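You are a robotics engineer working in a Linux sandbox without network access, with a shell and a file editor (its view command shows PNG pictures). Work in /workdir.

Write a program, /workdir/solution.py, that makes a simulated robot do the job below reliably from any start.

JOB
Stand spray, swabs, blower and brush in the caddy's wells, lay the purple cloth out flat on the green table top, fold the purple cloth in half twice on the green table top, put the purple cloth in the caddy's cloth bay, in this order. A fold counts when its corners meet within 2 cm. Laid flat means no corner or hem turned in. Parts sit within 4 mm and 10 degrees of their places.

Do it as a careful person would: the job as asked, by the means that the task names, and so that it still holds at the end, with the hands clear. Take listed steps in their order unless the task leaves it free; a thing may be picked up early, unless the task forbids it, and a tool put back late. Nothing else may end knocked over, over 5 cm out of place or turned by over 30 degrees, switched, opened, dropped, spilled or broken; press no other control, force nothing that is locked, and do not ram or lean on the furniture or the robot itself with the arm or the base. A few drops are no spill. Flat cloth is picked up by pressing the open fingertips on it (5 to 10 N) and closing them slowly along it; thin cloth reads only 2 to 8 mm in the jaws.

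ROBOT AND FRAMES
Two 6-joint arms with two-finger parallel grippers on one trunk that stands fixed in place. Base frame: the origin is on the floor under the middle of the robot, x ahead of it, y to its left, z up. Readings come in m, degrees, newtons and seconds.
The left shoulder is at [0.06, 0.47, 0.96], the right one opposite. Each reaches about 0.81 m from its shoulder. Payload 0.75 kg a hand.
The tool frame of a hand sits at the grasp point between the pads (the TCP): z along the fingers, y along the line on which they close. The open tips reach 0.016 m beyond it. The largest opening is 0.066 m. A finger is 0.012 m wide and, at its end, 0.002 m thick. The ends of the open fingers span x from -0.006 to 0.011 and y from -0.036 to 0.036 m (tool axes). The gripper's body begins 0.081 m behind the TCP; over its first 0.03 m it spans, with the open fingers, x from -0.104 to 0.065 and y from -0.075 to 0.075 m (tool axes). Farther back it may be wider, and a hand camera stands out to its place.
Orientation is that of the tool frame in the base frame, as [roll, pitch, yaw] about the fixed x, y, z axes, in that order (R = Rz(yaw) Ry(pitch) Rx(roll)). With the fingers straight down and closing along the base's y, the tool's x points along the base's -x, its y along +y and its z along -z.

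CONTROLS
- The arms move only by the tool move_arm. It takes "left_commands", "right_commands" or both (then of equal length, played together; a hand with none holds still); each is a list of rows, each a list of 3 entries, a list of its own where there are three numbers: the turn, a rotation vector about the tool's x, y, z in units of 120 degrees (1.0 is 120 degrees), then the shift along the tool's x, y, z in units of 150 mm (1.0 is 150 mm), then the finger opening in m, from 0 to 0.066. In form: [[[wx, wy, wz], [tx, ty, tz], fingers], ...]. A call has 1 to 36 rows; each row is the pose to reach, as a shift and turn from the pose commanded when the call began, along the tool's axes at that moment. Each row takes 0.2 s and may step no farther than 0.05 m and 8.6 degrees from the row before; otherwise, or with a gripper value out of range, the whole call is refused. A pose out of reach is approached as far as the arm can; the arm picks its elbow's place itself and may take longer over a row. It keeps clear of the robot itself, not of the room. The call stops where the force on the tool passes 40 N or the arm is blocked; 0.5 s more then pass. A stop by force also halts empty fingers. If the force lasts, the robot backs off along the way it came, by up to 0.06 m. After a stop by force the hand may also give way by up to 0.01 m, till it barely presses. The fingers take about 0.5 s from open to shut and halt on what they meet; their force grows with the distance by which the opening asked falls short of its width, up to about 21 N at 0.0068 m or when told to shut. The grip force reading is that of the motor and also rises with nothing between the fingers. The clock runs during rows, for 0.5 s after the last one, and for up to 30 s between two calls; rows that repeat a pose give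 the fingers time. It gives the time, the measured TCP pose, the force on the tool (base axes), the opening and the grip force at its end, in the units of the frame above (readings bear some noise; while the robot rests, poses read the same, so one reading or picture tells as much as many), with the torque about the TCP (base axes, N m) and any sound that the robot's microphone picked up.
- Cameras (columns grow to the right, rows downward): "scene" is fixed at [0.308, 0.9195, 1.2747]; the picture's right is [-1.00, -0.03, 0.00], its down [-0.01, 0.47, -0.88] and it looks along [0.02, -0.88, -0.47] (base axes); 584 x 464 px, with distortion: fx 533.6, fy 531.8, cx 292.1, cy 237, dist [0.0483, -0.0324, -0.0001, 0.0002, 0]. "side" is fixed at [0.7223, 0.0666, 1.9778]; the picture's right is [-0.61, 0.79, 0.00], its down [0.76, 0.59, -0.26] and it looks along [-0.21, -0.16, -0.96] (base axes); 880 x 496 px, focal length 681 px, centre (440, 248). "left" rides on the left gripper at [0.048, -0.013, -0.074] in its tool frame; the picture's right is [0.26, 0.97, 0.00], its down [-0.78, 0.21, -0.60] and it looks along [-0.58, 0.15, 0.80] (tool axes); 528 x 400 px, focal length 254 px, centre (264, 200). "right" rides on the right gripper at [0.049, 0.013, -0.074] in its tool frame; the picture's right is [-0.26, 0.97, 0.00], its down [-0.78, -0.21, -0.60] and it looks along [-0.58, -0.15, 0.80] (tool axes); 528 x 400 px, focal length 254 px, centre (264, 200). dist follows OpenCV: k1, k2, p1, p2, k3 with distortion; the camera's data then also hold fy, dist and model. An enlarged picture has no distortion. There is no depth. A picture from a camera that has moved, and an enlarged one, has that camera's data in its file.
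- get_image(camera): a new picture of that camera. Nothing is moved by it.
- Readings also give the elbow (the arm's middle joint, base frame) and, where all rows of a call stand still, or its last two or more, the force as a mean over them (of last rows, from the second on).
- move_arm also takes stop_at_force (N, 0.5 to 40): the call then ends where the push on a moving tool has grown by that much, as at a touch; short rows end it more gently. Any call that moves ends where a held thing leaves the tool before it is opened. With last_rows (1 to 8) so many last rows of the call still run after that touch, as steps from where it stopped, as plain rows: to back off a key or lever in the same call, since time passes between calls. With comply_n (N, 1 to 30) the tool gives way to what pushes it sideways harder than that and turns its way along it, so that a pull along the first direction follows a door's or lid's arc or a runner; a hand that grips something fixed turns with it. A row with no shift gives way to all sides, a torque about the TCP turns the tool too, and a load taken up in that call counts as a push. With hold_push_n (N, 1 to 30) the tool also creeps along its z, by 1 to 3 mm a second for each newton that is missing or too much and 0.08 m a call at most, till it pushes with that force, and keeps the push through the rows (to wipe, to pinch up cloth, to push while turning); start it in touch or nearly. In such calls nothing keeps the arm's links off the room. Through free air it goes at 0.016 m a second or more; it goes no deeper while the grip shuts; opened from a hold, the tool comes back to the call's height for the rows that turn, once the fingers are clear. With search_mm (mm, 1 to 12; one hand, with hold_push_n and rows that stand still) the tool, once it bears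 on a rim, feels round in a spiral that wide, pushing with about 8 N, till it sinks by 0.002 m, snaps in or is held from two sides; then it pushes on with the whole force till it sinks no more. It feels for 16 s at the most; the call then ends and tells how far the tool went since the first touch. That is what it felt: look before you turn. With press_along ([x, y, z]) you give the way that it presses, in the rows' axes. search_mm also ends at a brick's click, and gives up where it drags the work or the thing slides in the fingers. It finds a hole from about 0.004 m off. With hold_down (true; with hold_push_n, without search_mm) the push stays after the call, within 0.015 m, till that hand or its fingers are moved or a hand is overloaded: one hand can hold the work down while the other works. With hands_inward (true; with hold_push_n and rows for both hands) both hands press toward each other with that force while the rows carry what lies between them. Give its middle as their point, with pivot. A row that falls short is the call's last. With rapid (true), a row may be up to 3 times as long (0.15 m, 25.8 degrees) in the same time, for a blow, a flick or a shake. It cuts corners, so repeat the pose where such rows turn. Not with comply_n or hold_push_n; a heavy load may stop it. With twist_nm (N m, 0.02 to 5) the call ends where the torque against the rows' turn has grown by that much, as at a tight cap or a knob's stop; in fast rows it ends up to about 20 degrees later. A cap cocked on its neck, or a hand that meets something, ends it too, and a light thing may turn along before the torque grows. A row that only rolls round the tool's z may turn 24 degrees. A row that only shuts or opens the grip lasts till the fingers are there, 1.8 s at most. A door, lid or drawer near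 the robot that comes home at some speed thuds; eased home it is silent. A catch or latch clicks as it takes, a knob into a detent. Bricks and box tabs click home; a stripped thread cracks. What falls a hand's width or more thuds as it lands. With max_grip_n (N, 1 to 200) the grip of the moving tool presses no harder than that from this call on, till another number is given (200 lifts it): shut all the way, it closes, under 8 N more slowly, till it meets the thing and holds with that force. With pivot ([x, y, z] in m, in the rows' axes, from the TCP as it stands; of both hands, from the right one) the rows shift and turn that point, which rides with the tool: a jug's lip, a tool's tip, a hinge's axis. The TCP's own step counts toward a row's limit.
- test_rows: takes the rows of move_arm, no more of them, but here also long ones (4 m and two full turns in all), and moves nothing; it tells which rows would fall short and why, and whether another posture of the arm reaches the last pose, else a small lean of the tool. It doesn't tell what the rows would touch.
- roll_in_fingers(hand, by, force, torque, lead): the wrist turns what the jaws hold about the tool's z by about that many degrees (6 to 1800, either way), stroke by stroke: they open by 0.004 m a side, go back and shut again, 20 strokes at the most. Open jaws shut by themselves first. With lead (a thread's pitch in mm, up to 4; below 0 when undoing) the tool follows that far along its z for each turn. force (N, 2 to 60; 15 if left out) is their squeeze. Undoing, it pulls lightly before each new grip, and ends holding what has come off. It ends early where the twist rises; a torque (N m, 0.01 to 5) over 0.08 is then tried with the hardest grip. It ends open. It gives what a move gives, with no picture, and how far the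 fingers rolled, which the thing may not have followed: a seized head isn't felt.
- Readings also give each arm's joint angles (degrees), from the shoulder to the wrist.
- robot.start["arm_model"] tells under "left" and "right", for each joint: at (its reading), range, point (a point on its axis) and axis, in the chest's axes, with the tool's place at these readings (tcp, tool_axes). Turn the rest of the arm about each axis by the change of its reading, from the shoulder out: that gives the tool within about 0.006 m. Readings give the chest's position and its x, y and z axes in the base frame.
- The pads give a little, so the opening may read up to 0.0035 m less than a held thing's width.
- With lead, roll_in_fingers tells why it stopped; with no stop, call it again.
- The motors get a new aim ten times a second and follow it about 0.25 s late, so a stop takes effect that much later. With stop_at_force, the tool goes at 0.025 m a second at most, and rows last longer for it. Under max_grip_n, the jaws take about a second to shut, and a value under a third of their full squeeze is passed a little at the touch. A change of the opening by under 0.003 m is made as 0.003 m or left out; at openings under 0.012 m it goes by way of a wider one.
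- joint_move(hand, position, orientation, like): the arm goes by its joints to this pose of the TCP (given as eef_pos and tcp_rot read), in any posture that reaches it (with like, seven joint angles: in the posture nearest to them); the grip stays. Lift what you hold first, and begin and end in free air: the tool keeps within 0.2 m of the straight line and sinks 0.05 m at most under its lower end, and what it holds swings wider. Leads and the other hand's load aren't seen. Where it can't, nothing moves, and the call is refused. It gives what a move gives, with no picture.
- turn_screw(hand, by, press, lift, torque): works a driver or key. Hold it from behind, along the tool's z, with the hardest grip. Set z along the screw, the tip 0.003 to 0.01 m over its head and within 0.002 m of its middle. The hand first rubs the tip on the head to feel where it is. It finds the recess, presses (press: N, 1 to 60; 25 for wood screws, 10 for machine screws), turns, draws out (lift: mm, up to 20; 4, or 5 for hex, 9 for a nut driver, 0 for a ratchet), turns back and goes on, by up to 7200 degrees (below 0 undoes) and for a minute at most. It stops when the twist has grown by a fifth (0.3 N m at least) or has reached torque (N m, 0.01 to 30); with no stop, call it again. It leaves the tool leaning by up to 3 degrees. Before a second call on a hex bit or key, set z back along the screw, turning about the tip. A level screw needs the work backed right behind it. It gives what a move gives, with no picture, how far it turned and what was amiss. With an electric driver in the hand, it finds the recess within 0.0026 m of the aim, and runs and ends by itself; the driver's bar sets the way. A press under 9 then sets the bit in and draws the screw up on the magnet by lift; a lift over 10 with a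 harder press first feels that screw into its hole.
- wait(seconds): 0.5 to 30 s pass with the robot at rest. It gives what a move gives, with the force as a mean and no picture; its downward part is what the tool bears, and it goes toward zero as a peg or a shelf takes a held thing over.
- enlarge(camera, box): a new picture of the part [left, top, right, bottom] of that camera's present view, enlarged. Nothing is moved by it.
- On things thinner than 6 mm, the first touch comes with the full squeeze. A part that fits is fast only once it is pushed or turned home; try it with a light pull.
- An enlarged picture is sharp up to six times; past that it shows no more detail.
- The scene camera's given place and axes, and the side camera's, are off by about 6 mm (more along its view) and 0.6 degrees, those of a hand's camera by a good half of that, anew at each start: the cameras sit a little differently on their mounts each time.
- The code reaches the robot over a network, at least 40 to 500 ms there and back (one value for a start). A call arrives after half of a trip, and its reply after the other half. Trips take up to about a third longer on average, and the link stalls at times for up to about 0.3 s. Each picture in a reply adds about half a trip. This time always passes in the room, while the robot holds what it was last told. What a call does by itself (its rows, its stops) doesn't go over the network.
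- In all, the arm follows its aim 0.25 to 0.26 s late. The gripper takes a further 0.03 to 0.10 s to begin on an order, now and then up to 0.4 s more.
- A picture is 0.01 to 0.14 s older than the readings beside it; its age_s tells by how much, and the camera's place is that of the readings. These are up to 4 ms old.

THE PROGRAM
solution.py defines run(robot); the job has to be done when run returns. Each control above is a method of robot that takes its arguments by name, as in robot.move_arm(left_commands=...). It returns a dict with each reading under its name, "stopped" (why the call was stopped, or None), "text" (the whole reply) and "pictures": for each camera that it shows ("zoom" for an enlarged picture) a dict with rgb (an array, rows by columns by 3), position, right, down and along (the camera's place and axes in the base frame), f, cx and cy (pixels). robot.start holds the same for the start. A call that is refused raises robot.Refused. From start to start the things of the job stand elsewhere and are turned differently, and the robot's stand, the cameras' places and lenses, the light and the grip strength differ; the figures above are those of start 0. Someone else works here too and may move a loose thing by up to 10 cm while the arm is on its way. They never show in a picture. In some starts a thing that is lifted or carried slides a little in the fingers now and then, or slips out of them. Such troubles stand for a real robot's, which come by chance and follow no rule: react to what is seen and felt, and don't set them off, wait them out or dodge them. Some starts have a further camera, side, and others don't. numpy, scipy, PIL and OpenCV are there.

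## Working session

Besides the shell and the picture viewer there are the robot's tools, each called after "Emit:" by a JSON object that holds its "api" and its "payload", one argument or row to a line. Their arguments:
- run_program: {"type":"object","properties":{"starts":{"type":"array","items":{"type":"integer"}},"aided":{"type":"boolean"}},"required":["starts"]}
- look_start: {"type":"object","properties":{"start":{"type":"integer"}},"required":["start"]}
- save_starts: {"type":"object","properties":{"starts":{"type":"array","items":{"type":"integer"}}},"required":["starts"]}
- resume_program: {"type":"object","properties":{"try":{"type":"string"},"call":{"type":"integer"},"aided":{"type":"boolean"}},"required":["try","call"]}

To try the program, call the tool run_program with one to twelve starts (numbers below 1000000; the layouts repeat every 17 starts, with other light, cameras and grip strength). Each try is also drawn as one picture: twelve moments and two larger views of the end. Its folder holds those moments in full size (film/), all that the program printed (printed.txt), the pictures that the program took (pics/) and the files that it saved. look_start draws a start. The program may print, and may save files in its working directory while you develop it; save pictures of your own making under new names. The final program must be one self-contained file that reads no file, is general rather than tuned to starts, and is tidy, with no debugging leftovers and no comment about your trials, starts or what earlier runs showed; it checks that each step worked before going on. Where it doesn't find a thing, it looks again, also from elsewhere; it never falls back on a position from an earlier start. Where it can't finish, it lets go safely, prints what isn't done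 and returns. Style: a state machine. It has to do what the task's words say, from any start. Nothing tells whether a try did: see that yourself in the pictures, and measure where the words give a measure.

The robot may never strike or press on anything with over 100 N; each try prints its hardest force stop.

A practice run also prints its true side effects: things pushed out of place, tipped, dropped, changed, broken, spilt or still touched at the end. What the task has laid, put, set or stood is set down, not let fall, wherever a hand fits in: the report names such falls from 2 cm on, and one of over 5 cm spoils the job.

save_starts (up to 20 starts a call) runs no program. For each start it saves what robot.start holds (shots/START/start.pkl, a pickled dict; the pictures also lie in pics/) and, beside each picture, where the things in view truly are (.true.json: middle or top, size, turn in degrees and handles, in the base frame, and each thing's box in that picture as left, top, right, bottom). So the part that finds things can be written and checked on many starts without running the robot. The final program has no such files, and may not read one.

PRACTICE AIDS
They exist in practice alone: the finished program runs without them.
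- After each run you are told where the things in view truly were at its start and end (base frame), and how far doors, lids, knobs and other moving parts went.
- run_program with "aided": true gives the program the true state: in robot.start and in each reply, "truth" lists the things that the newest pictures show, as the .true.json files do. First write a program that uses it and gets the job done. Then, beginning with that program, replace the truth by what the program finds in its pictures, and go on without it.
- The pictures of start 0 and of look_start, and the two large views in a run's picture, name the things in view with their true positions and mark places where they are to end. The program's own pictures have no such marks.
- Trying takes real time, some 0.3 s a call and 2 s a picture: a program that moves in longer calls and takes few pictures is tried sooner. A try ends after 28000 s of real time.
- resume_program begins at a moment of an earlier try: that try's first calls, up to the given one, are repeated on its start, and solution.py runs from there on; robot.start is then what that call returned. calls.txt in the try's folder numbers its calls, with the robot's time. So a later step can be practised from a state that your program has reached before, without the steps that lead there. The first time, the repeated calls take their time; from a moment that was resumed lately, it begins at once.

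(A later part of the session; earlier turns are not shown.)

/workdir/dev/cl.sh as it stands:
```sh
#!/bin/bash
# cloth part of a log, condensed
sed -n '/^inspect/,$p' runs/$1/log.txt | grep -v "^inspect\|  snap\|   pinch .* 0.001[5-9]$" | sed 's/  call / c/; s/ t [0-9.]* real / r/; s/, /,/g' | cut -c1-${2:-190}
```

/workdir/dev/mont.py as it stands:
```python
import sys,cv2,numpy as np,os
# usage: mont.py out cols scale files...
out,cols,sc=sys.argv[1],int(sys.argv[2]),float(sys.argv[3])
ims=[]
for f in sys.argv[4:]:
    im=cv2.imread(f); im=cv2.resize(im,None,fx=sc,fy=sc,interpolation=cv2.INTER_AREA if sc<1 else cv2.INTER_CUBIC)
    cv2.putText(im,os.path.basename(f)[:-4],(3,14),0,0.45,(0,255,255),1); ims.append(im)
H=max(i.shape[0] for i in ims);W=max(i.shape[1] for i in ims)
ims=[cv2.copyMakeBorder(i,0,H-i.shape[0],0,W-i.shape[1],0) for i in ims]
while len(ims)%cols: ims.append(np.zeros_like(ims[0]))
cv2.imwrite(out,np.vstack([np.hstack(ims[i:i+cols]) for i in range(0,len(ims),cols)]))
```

View /workdir/dev/m.png

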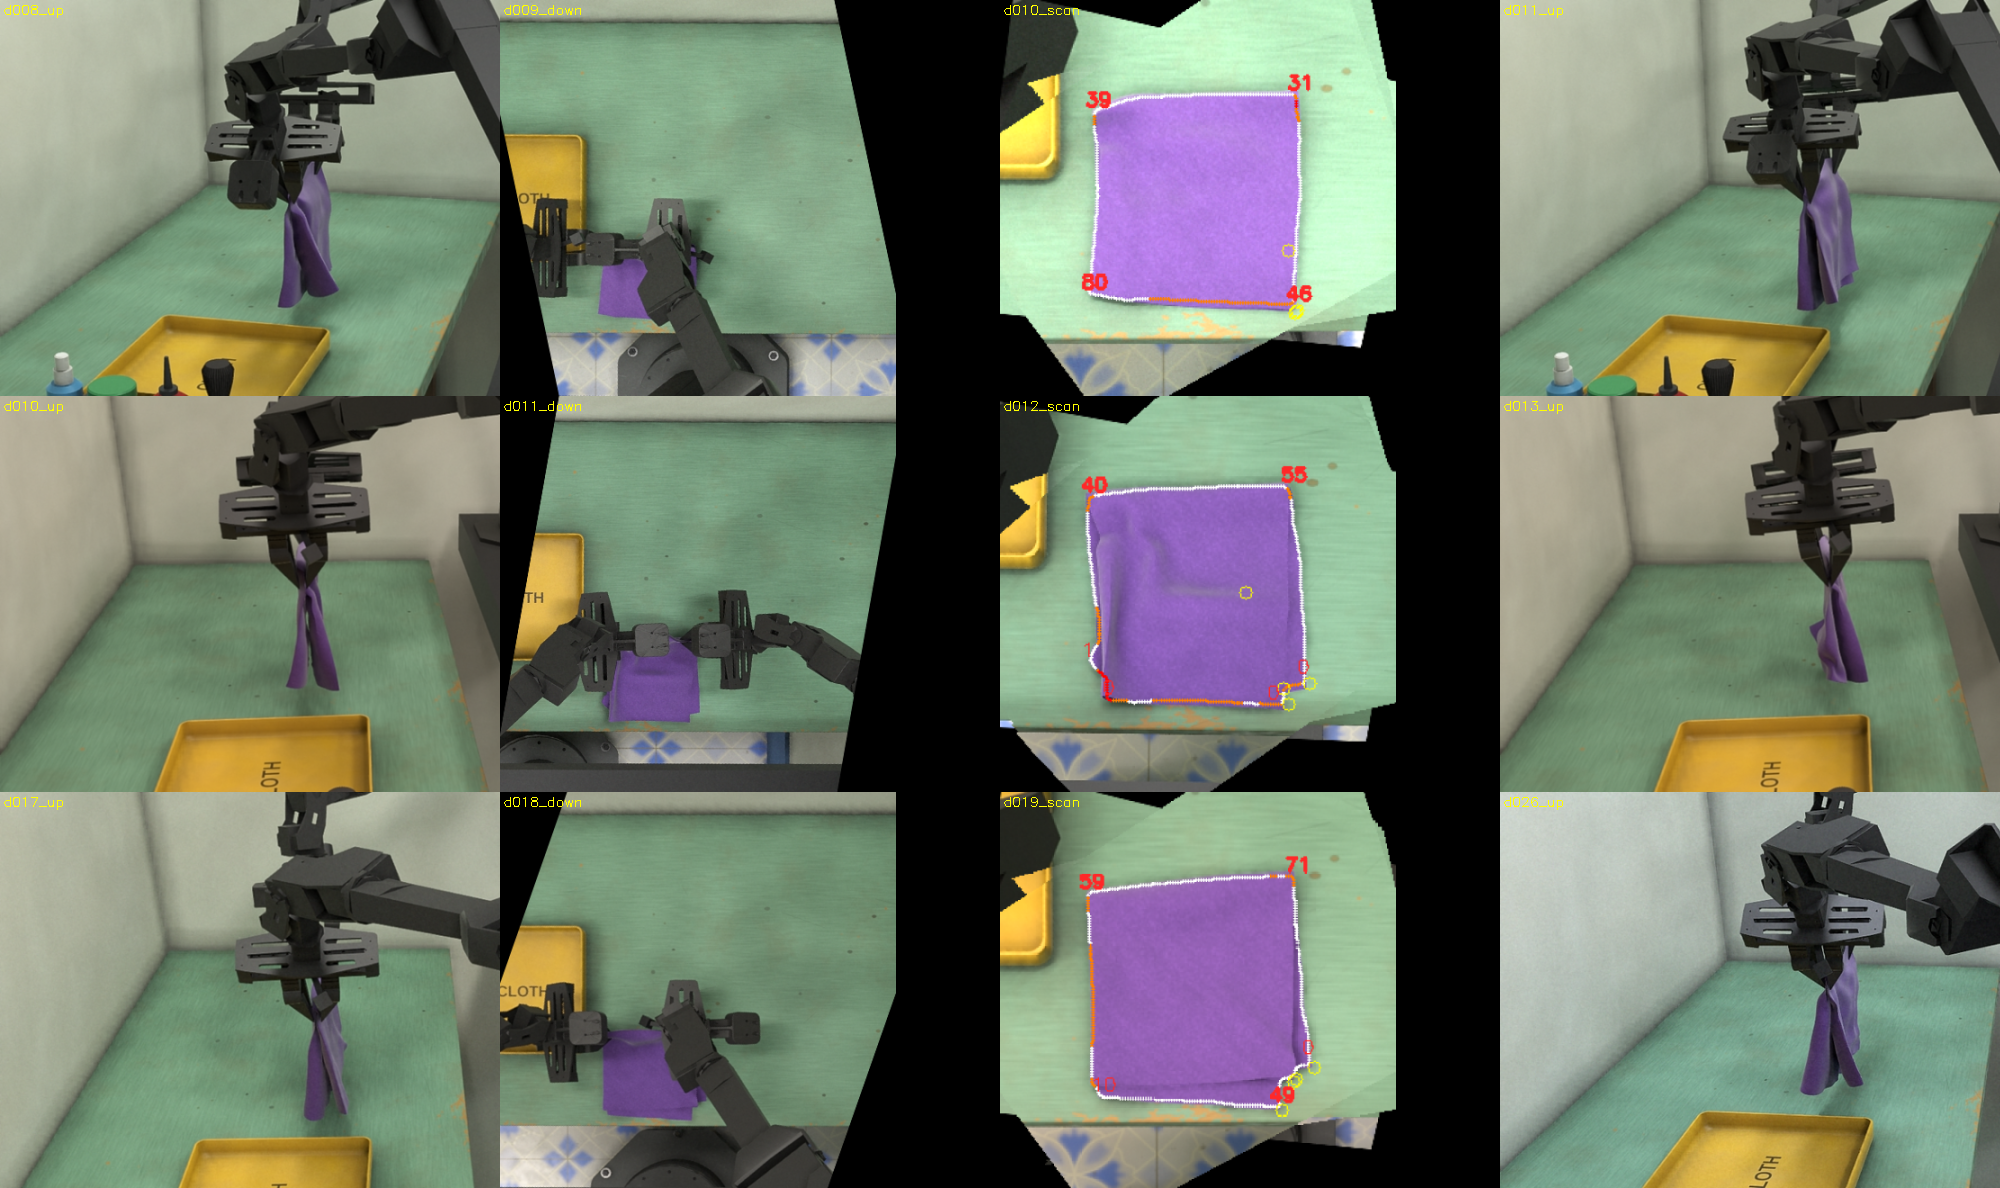

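```bash
cd /workdir && python3 dev/mont.py dev/m.png 4 1.05 $(for s in 0 1 2 3 4 6 7 8 9 11 12 14; do echo runs/051_start$s/d000_scan.png; done); for s in 0 1 2 4 6 8 12 14; do echo "=== $s"; sh dev/cl.sh 051_start$s 200 | grep -v "^inspect\|pinch" | head -22 | cut -c1-150; done
```

```text
=== 0
   scan d000 area 0.23  open 0.25 [[570,-188,1],[540,-271,1],[558,-431,1],[638,-223,1]]
spread c151 r6.9
   pair #1+63 q0.28 #3+4 q0.26 False
   shift [-0.16  0.17]
   scan d001 area 0.29  open 0.29 [[408,-21,1],[379,-105,0],[412,-276,1],[490,-41,2]]
spread c164 r9.3
   pair #1+63 q0.11 #3+3 q0.55 True
   stretch 0.114 0.121
   laid False short 0.132 t 298.6
trouble: the right hand did not get where it was sent
recover c186 r14.9
   !! move_arm stopped in row 4 (left hand): the force on the tool passed its limit at 40 N (the readings are from after the  []
   !! move_arm stopped in row 7 (left hand): the force on the tool passed its limit at 40 N (the readings are from after the  []
trouble: the left hand was stopped on its way (stopped in row 7 (left hand): the force on the tool passed its limit at 40 N (the readings are from aft
recover c191 r15.5
   !! move_arm stopped in row 3 (left hand): the force on the tool passed its limit at 40 N (the readings are from after the  []
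trouble: the left hand was stopped on its way (stopped in row 3 (left hand): the force on the tool passed its limit at 40 N (the readings are from aft
recover c194 r15.6
   !! move_arm stopped in row 4 (left hand): the force on the tool passed its limit at 40 N (the readings are from after the  []
trouble: the left hand was stopped on its way (stopped in row 4 (left hand): the force on the tool passed its limit at 40 N (the readings are from aft
recover c195 r15.6
   !! move_arm stopped in row 4 (left hand): the force on the tool passed its limit at 40 N (the readings are from after the  []
=== 1
   scan d000 area 0.23  open 0.24 [[617,-190,1],[559,-250,1],[529,-404,1],[669,-250,1]]
spread c196 r8.8
   pair #3+2 q0.42 #2+2 q0.83 False
   shift [-0.23  0.13]
   scan d001 area 0.25  open 0.25 [[397,-72,1],[336,-126,1],[332,-304,1],[454,-110,2]]
spread c210 r11.4
   pair #0+1 q0.80 #2+2 q0.43 True
   stretch 0.242 0.259
   laid False short 0.108 t 380.0
   scan d004 area 0.63  open 0.61 [[589,-46,1],[317,-182,1],[542,-382,1],[534,-101,1]]
spread c247 r18.9
   pair #1+3 q0.45 #0+2 q0.63 False
   shift [-0.03 -0.01]
   scan d005 area 0.66 PART open 0.64 [[570,-52,1],[293,-190,1],[519,-390,1],[533,-103,0]]
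spread c260 r19.8
   pair #1+3 q0.36 #0+4 q0.65 False
   pair #0+4 q0.65 #1+3 q0.36 False
   pair #1+3 q0.36 #2+4 q0.33 True
   stretch 0.289 0.291
   laid True short 0.108 t 499.1
   scan d008 area 0.93 PART open 0.89 [[296,-78,1],[562,-61,13],[580,-372,3],[318,-383,1]]
     sheet [315,287,305,287] fill 1.01 lacks [3,0,0,1] raised [1,0,1,1] at [322,-382] pairs [262,267,306,312,404,409]
=== 2
   scan d000 area 0.17  open 0.19 [[556,-132,1],[506,-196,1],[427,-345,1],[577,-259,2]]
spread c197 r8.6
   pair #0+5 q0.51 #3+29 q0.41 False
   shift [-0.085  0.125]
   scan d001 area 0.18  open 0.2 [[461,-6,1],[414,-71,0],[357,-247,1],[492,-131,0]]
spread c210 r10.5
   pair #1+55 q0.68 #3+23 q0.29 True
   stretch 0.287 0.293
   laid False short 0.120 t 363.3
   scan d004 area 0.80  open 0.78 [[631,-9,1],[403,-47,1],[422,-351,1],[640,-288,1]]
     sheet [318,272,302,230] fill 1.00 lacks [6,1,4,1] raised [8,0,2,1] at [428,-348] pairs [227,232,279,304,338,401]
spread c253 r18.6
   pair #1+6 q0.56 #2+6 q0.92 True
   stretch 0.291 0.292
   laid True short 0.120 t 450.9
   scan d007 area 0.89  open 0.86 [[374,11,1],[639,-11,29],[611,-299,2],[375,-295,1]]
     sheet [283,310,270,307] fill 1.01 lacks [0,3,5,1] raised [3,3,4,0] at [383,-297] pairs [236,268,291,306,389,390]
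spread c291 r24.5
   pair #0+6 q0.64 #1+31 q0.48 False
   shift [-0.03  -0.105]
   scan d008 area 0.90  open 0.86 [[339,-94,1],[604,-110,29],[582,-401,2],[348,-405,1]]
     sheet [313,280,315,266] fill 1.01 lacks [1,-8,1,5] raised [2,0,2,1] at [355,-408] pairs [234,267,293,311,391,392]
=== 4
   scan d000 area 0.19  open 0.21 [[492,-93,1],[477,-179,0],[478,-327,1],[581,-168,1]]
spread c166 r7.7
   pair #0+1 q0.51 #3+1 q0.24 False
   shift [-0.13   0.085]
   scan d001 area 0.21  open 0.22 [[363,-7,2],[343,-92,1],[381,-254,1],[456,-74,1]]
spread c179 r9.3
   pair #0+0 q0.48 #3+0 q0.38 True
   !! move_arm stopped in row 5 (left hand): the held thing left the tool; the commanded pose is now the measured one []
trouble: the cloth was not carried to the end (stopped in row 5 (left hand): the held thing left the tool; the commanded pose is now the measured one)
recover c193 r12.3
   scan d002 area 0.32  open 0.33 [[423,-144,3],[292,-188,-61],[481,-169,1],[511,-141,5]]
spread c206 r13.8
   scan d003 area 0.41  open 0.4 [[453,-138,1],[282,-227,-33],[544,-169,1],[570,-135,17]]
     sheet [304,182,304,121] fill 0.86 lacks [17,42,15,5] raised [8,0,2,5] at [261,-233] pairs [45,96,118,196,271,306]
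spread c219 r14.9
   scan d004 area 0.45  open 0.45 [[504,-122,1],[292,-234,1],[594,-173,1],[637,-144,1]]
spread c233 r15.9
   pair #0+112 q0.00 #3+1 q0.31 True
   stretch 0.281 0.289
   laid False short 0.060 t 460.3
   scan d007 area 0.70  open 0.68 [[471,-88,1],[429,25,14],[363,-254,1],[654,-302,4]]
     sheet [218,295,282,310] fill 0.90 lacks [34,5,-2,3] raised [3,0,4,5] at [368,-249] pairs [121,199,282,287,296,397]
=== 6
   scan d000 area 0.20  open 0.21 [[431,-247,1],[417,-344,1],[446,-514,1],[497,-344,1]]
spread c190 r8.8
   pair #3+2 q0.11 #2+1 q0.81 False
   shift [-0.13   0.185]
   scan d001 area 0.22  open 0.24 [[295,-62,1],[286,-165,1],[322,-333,1],[369,-162,2]]
spread c203 r11.3
   pair #0+3 q0.59 #2+3 q0.93 True
   stretch 0.247 0.266
   laid True short 0.072 t 355.9
   scan d004 area 0.41  open 0.42 [[476,-72,1],[226,-187,1],[437,-352,1],[392,-249,1]]
spread c237 r17.2
   scan d005 area 0.51 PART open 0.52 [[491,-35,1],[232,-190,1],[438,-353,1],[416,-249,1]]
spread c250 r18.3
   scan d006 area 0.53  open 0.53 [[523,-35,1],[257,-177,1],[449,-364,1],[437,-248,1]]
spread c263 r19.3
   pair #1+4 q0.03 #0+4 q0.33 False
   shift [-0.015 -0.03 ]
   scan d007 area 0.54 PART open 0.54 [[506,-56,1],[243,-207,1],[437,-390,1],[419,-275,1]]
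spread c276 r20.4
   pair #1+3 q0.04 #0+4 q0.44 False
   pair #1+29 q0.00 #0+4 q0.44 False
   pair #1+3 q0.04 #0+36 q0.00 False
=== 8
   scan d000 area 0.26  open 0.27 [[638,-183,1],[605,-268,1],[596,-415,1],[701,-301,2]]
spread c228 r11.3
   pair #3+50 q0.39 #2+1 q0.54 False
   shift [-0.235  0.12 ]
   scan d001 area 0.27  open 0.28 [[402,-65,1],[365,-149,0],[389,-317,1],[470,-180,2]]
spread c242 r13.7
   pair #3+51 q0.30 #2+2 q0.89 False
   pair #0+0 q0.15 #2+2 q0.89 True
   !! move_arm stopped in row 2 (right hand): the held thing left the tool; the commanded pose is now the measured one []
   stretch 0.284 0.301
   laid True short 0.180 t 469.0
   scan d004 area 0.46  open 0.46 [[592,-45,5],[441,-152,1],[643,-380,1],[541,-125,1]]
     sheet [271,236,300,140] fill 0.85 lacks [25,12,24,1] raised [5,1,1,2] at [412,-176] pairs [95,104,185,275,305,339]
spread c289 r24.6
   pair #1+0 q0.45 #2+1 q0.41 False
   shift [-0.1  -0.02]
   scan d005 area 0.51 PART open 0.5 [[537,-75,7],[351,-169,1],[539,-407,1],[478,-143,1]]
     sheet [244,263,313,150] fill 0.88 lacks [34,1,37,2] raised [5,0,1,2] at [308,-189] pairs [90,130,208,271,303,332]
spread c303 r25.8
   pair #1+1 q0.47 #2+0 q0.73 True
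   stretch 0.265 0.280
   laid True short 0.180 t 605.7
=== 12
   scan d000 area 0.22  open 0.24 [[477,-71,1],[452,-148,1],[435,-321,5],[565,-163,1]]
spread c147 r7.6
   pair #0+2 q0.75 #3+28 q0.03 True
   stretch 0.290 0.301
   laid False short 0.024 t 355.8
   scan d003 area 0.84  open 0.81 [[570,-16,1],[276,-95,2],[355,-394,1],[488,-298,1]]
     sheet [318,293,309,230] fill 1.00 lacks [18,-6,5,1] raised [11,0,1,1] at [354,-390] pairs [164,293,294,304,309,435]
spread c191 r19.1
   pair #1+4 q0.61 #2+3 q0.93 True
   stretch 0.287 0.302
   laid True short 0.024 t 454.9
   scan d006 area 0.91  open 0.88 [[271,-27,4],[536,-16,14],[527,-322,2],[293,-334,1]]
     sheet [310,290,310,271] fill 1.01 lacks [-2,0,4,7] raised [1,2,0,3] at [291,-333] pairs [234,265,306,308,391,400]
spread c228 r25.3
   pair #0+4 q0.77 #1+24 q0.16 True
   stretch 0.261 0.266
   laid False short 0.024 t 557.2
   scan d009 area 0.92  open 0.89 [[567,-4,2],[590,-263,6],[281,-287,6],[260,-33,1]]
     sheet [281,312,284,312] fill 1.01 lacks [2,0,8,1] raised [2,1,1,3] at [281,-311] pairs [255,260,308,310,402,402]
smooth c267 r30.1
   smoothed 2 0.045
   scan d010 area 0.92  open 0.89 [[567,-4,2],[590,-263,6],[281,-287,6],[263,-33,1]]
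=== 14
   !! move_arm stopped in row 23 (right hand): the arm was blocked (upper arm on something outside); the commanded pose is no []
trouble: the right hand was stopped on its way (stopped in row 23 (right hand): the arm was blocked (upper arm on something outside); the commanded po
recover c146 r7.3
   !! move_arm stopped in row 4 (right hand): the arm was blocked (upper arm on something outside); the commanded pose is now []
trouble: the right hand was stopped on its way (stopped in row 4 (right hand): the arm was blocked (upper arm on something outside); the commanded pos
recover c147 r7.4
   !! move_arm stopped in row 4 (right hand): the arm was blocked (upper arm on something outside); the commanded pose is now []
trouble: the right hand was stopped on its way (stopped in row 4 (right hand): the arm was blocked (upper arm on something outside); the commanded pos
recover c148 r7.4
   !! move_arm stopped in row 4 (right hand): the arm was blocked; the commanded pose is now the measured one []
trouble: the right hand was stopped on its way (stopped in row 4 (right hand): the arm was blocked; the commanded pose is now the measured one)
recover c149 r7.4
   scan d000 area 0.25  open 0.26 [[383,-98,1],[347,-183,0],[339,-329,1],[453,-202,1]]
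spread c156 r7.6
   pair #0+4 q0.33 #2+4 q0.75 True
   stretch 0.217 0.226
   laid True short 0.000 t 291.1
   scan d003 area 0.34  open 0.36 [[503,-22,2],[271,-126,1],[481,-269,1],[351,-159,1]]
spread c185 r13.1
   pair #1+4 q0.40 #0+116 q0.00 False
   shift [-0.05  0.01]
   scan d004 area 0.35  open 0.36 [[458,-13,1],[219,-115,1],[430,-262,1],[300,-149,1]]
```

View /workdir/dev/m.png

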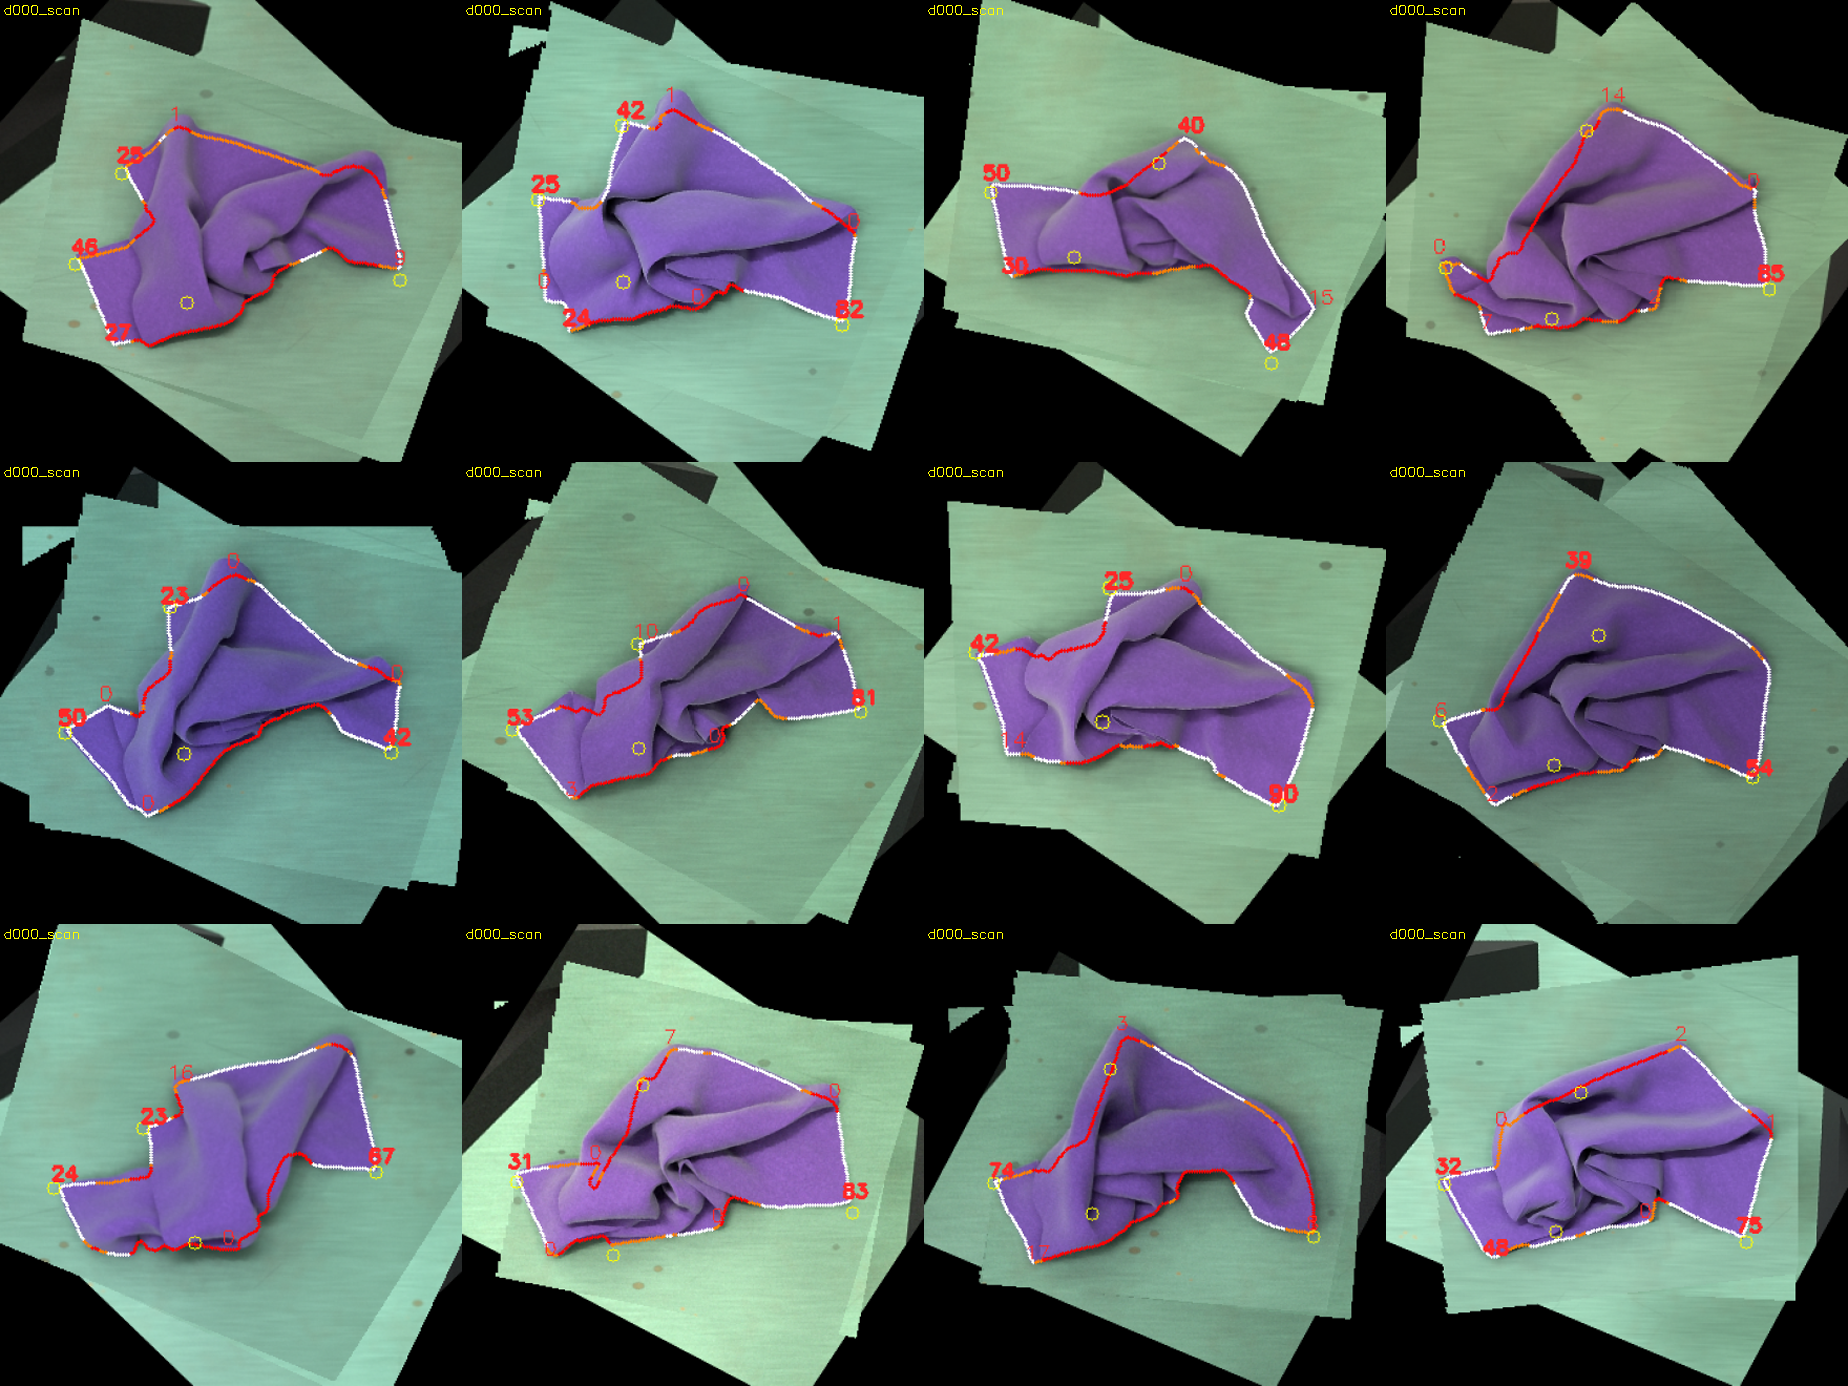

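```bash
cd /workdir && python3 dev/mont.py dev/m.png 4 1.1 runs/051_start9/d00[3-9]*.png runs/051_start9/d01[1-7]*.png runs/051_start9/d019*.png runs/051_start9/d020*.png;  sh dev/cl.sh 051_start9 200 | head -34 | cut -c1-150; cat dev/off.py
```

```text
   scan d000 area 0.21  open 0.23 [[523,-244,1],[482,-350,1],[535,-486,1],[568,-311,1]]
spread c166 r7.5
   pair #3+4 q0.24 #2+2 q0.67 False
   shift [-0.175  0.185]
   scan d001 area 0.23  open 0.24 [[351,-61,1],[303,-164,1],[385,-310,1],[397,-118,2]]
spread c179 r9.4
   pair #3+4 q0.39 #2+2 q0.79 True
   pinch left [ 0.376 -0.14 ] yaw -72 lean 30 0.002
   pinch right [ 0.411 -0.291] yaw 105 lean 20 0.0022
   stretch 0.221 0.241
   laid False short 0.120 t 339.9
   scan d004 area 0.95  open 0.93 [[310,-18,1],[266,-291,-1],[564,-353,5],[621,-57,4]]
     sheet [307,275,315,313] fill 1.00 lacks [4,-3,1,17] raised [1,0,1,2] at [269,-293] pairs [277,301,304,313,420,425]
spread c219 r16.3
   scan d005 area 0.93  open 0.92 [[348,-26,1],[314,-294,1],[614,-350,6],[658,-52,4]]
     sheet [304,274,315,313] fill 0.99 lacks [4,1,1,19] raised [1,1,1,3] at [321,-296] pairs [270,301,305,311,419,421]
spread c233 r17.2
   pair #0+4 q0.89 #3+2 q0.89 True
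   stretch 0.290 0.293
   laid False short 0.120 t 480.0
   scan d008 area 0.94  open 0.92 [[587,-64,1],[314,-61,1],[303,-366,1],[614,-367,1]]
     sheet [285,307,309,307] fill 0.99 lacks [0,4,7,4] raised [5,1,1,0] at [302,-369] pairs [273,304,305,311,415,429]
smooth c273 r23.6
   smoothed 2 0.045
   scan d009 area 0.93  open 0.91 [[586,-63,1],[314,-61,1],[304,-363,1],[614,-367,1]]
     sheet [284,306,308,309] fill 0.99 lacks [-1,4,5,6] raised [5,1,1,0] at [304,-367] pairs [272,302,305,310,412,429]
smooth c286 r24.5
   scan d010 area 0.94  open 0.92 [[569,-137,1],[310,-138,1],[304,-444,1],[615,-441,1]]
     sheet [309,279,316,306] fill 0.99 lacks [4,-3,6,7] raised [0,0,1,1] at [305,-452] pairs [259,306,307,311,406,430]
spread c299 r25.4
   pair #1+5 q0.56 #0+30 q0.48 False
   shift [-0.01   0.045]
   scan d011 area 0.95  open 0.93 [[559,-94,1],[300,-94,1],[296,-401,1],[604,-401,2]]
     sheet [313,278,311,308] fill 1.00 lacks [5,-2,6,5] raised [1,3,1,1] at [296,-405] pairs [259,307,308,310,404,432]
"""offline helpers: from off import *; site=off_site('runs/X')"""
import sys,glob,pickle,os
sys.path.insert(0,'/workdir')
src='\n\n'.join(open(f).read() for f in sorted(glob.glob('/workdir/src/[a-z]_*.py')))+'\nSTATE=None\n'+open('/workdir/src/dev.py').read()
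open('/tmp/off_src.py','w').write(src)
exec(compile(src,'/tmp/off_src.py','exec'))
def off_site(path):
    S=pickle.load(open(path if path.endswith('.pkl') else path+'/state.pkl','rb'))
    for h in HANDS: S['start']['pictures'][h]['rgb']=np.zeros((400,528,3),'u1')
    class _R: start=S['start']
    rig=Rig(_R); site=Site(rig)
    for h,a in rig.arms.items():
        a.errors=S['errors'][h]; site.fingers[h]=np.unpackbits(S['fingers'][h])[:400*528].reshape(400,528)>0
    site.balance=S.get('balance',site.balance); site.caddy=Caddy(*S['caddy']); site.table=Table.__new__(Table); site.table.low,site.table.high=S['table']
    return site
def off_foot(files):
    views=[load_view(f) for f in files]
    rough=Footprint(views[:1],[.45,-.2],.42,cell=.003)
    reach=np.linalg.norm(rough.outline-rough.middle,axis=1).max()+.025
    return Footprint(views,rough.middle,reach+.02),views
```

View /workdir/dev/m.png

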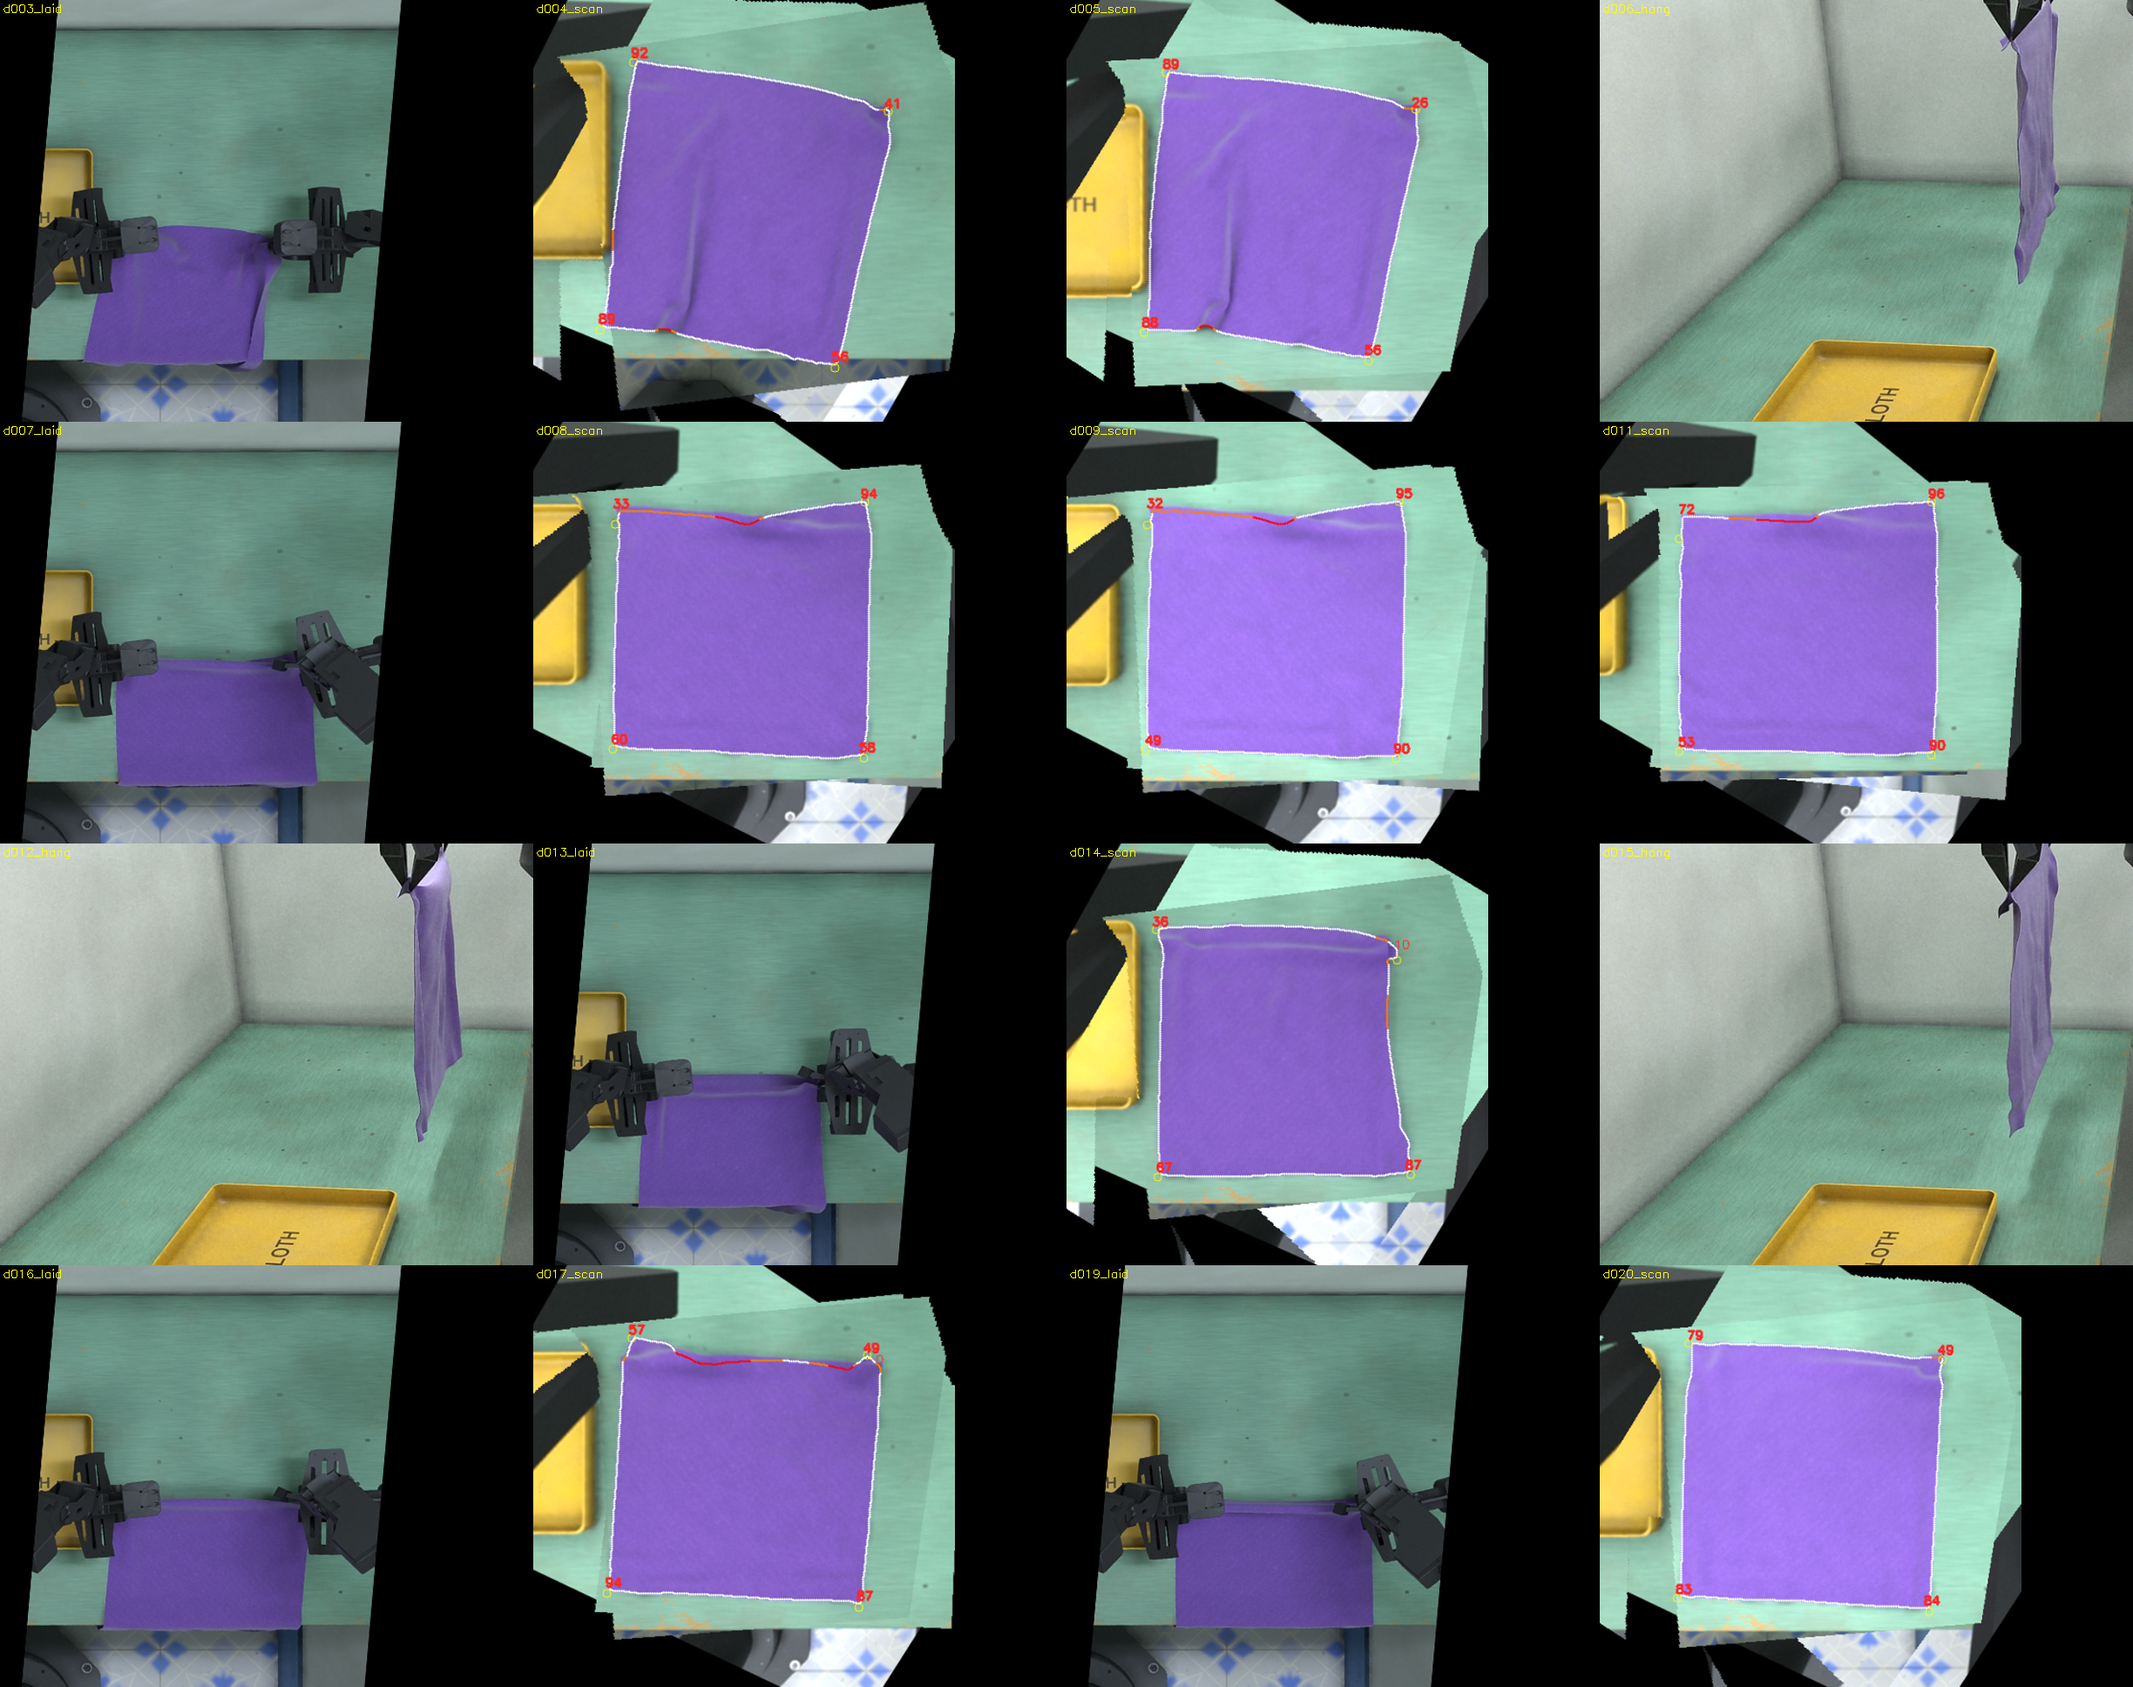

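```bash
cd /workdir && python3 - <<'E'
import cv2,numpy as np,glob
fs=['051_start9/d007','051_start9/d013','051_start9/d016','051_start9/d019','051_start3/d007','051_start3/d012','051_start11/d003','051_start12/d008']
ims=[]
for f in fs:
    im=cv2.imread(glob.glob('runs/'+f+'*.png')[0])
    g=im.astype(int); m=(g[...,0]-g[...,1]>25)&(g[...,2]-g[...,1]>10)
    ys,xs=np.nonzero(m); y0=max(int(np.percentile(ys,.5))-30,0); x0=max(int(np.percentile(xs,.5))-20,0)
    c=np.zeros((100,260,3),'u1'); t=im[y0:y0+100,x0:x0+260]; c[:t.shape[0],:t.shape[1]]=t
    c=cv2.resize(np.clip(c*1.5,0,255).astype('u1'),None,fx=3.5,fy=3.5,interpolation=cv2.INTER_CUBIC); cv2.putText(c,f,(5,20),0,.7,(0,255,255),2); ims.append(c)
cv2.imwrite('dev/m.png',np.vstack([np.hstack(ims[i:i+2]) for i in range(0,8,2)]))
E
ls runs/051_start9 | head -50 | tr '\n' ' '; head -5 runs/051_start9/calls.txt; ls runs/051_start9/pics | wc -l; ls runs/051_start9/film
```

```text
calls.txt d000_scan.png d001_scan.png d002_hang.png d003_laid.png d004_scan.png d005_scan.png d006_hang.png d007_laid.png d008_scan.png d009_scan.png d010_scan.png d011_scan.png d012_hang.png d013_laid.png d014_scan.png d015_hang.png d016_laid.png d017_scan.png d018_hang.png d019_laid.png d020_scan.png d021_scan.png d022_scan.png d023_up.png d024_down.png d025_scan.png d026_up.png film film.png log.txt pics printed.txt solution.py state.pkl v001_survey.pkl v002_survey.pkl v003_survey.pkl v004_survey.pkl v005_survey.pkl v006_survey.pkl v007_survey.pkl v008_survey.pkl v009_survey.pkl v010_survey.pkl v011_survey.pkl v012_survey.pkl v013_survey.pkl v014_survey.pkl v015_survey.pkl 1 1.9 s move_arm
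2 6.2 s move_arm
3 6.4 s get_image
4 8.5 s move_arm
5 8.8 s get_image
288
00_0s.png
01_39s.png
02_78s.png
03_119s.png
04_166s.png
05_233s.png
06_340s.png
07_484s.png
08_684s.png
09_808s.png
10_947s.png
11_1070s.png
```

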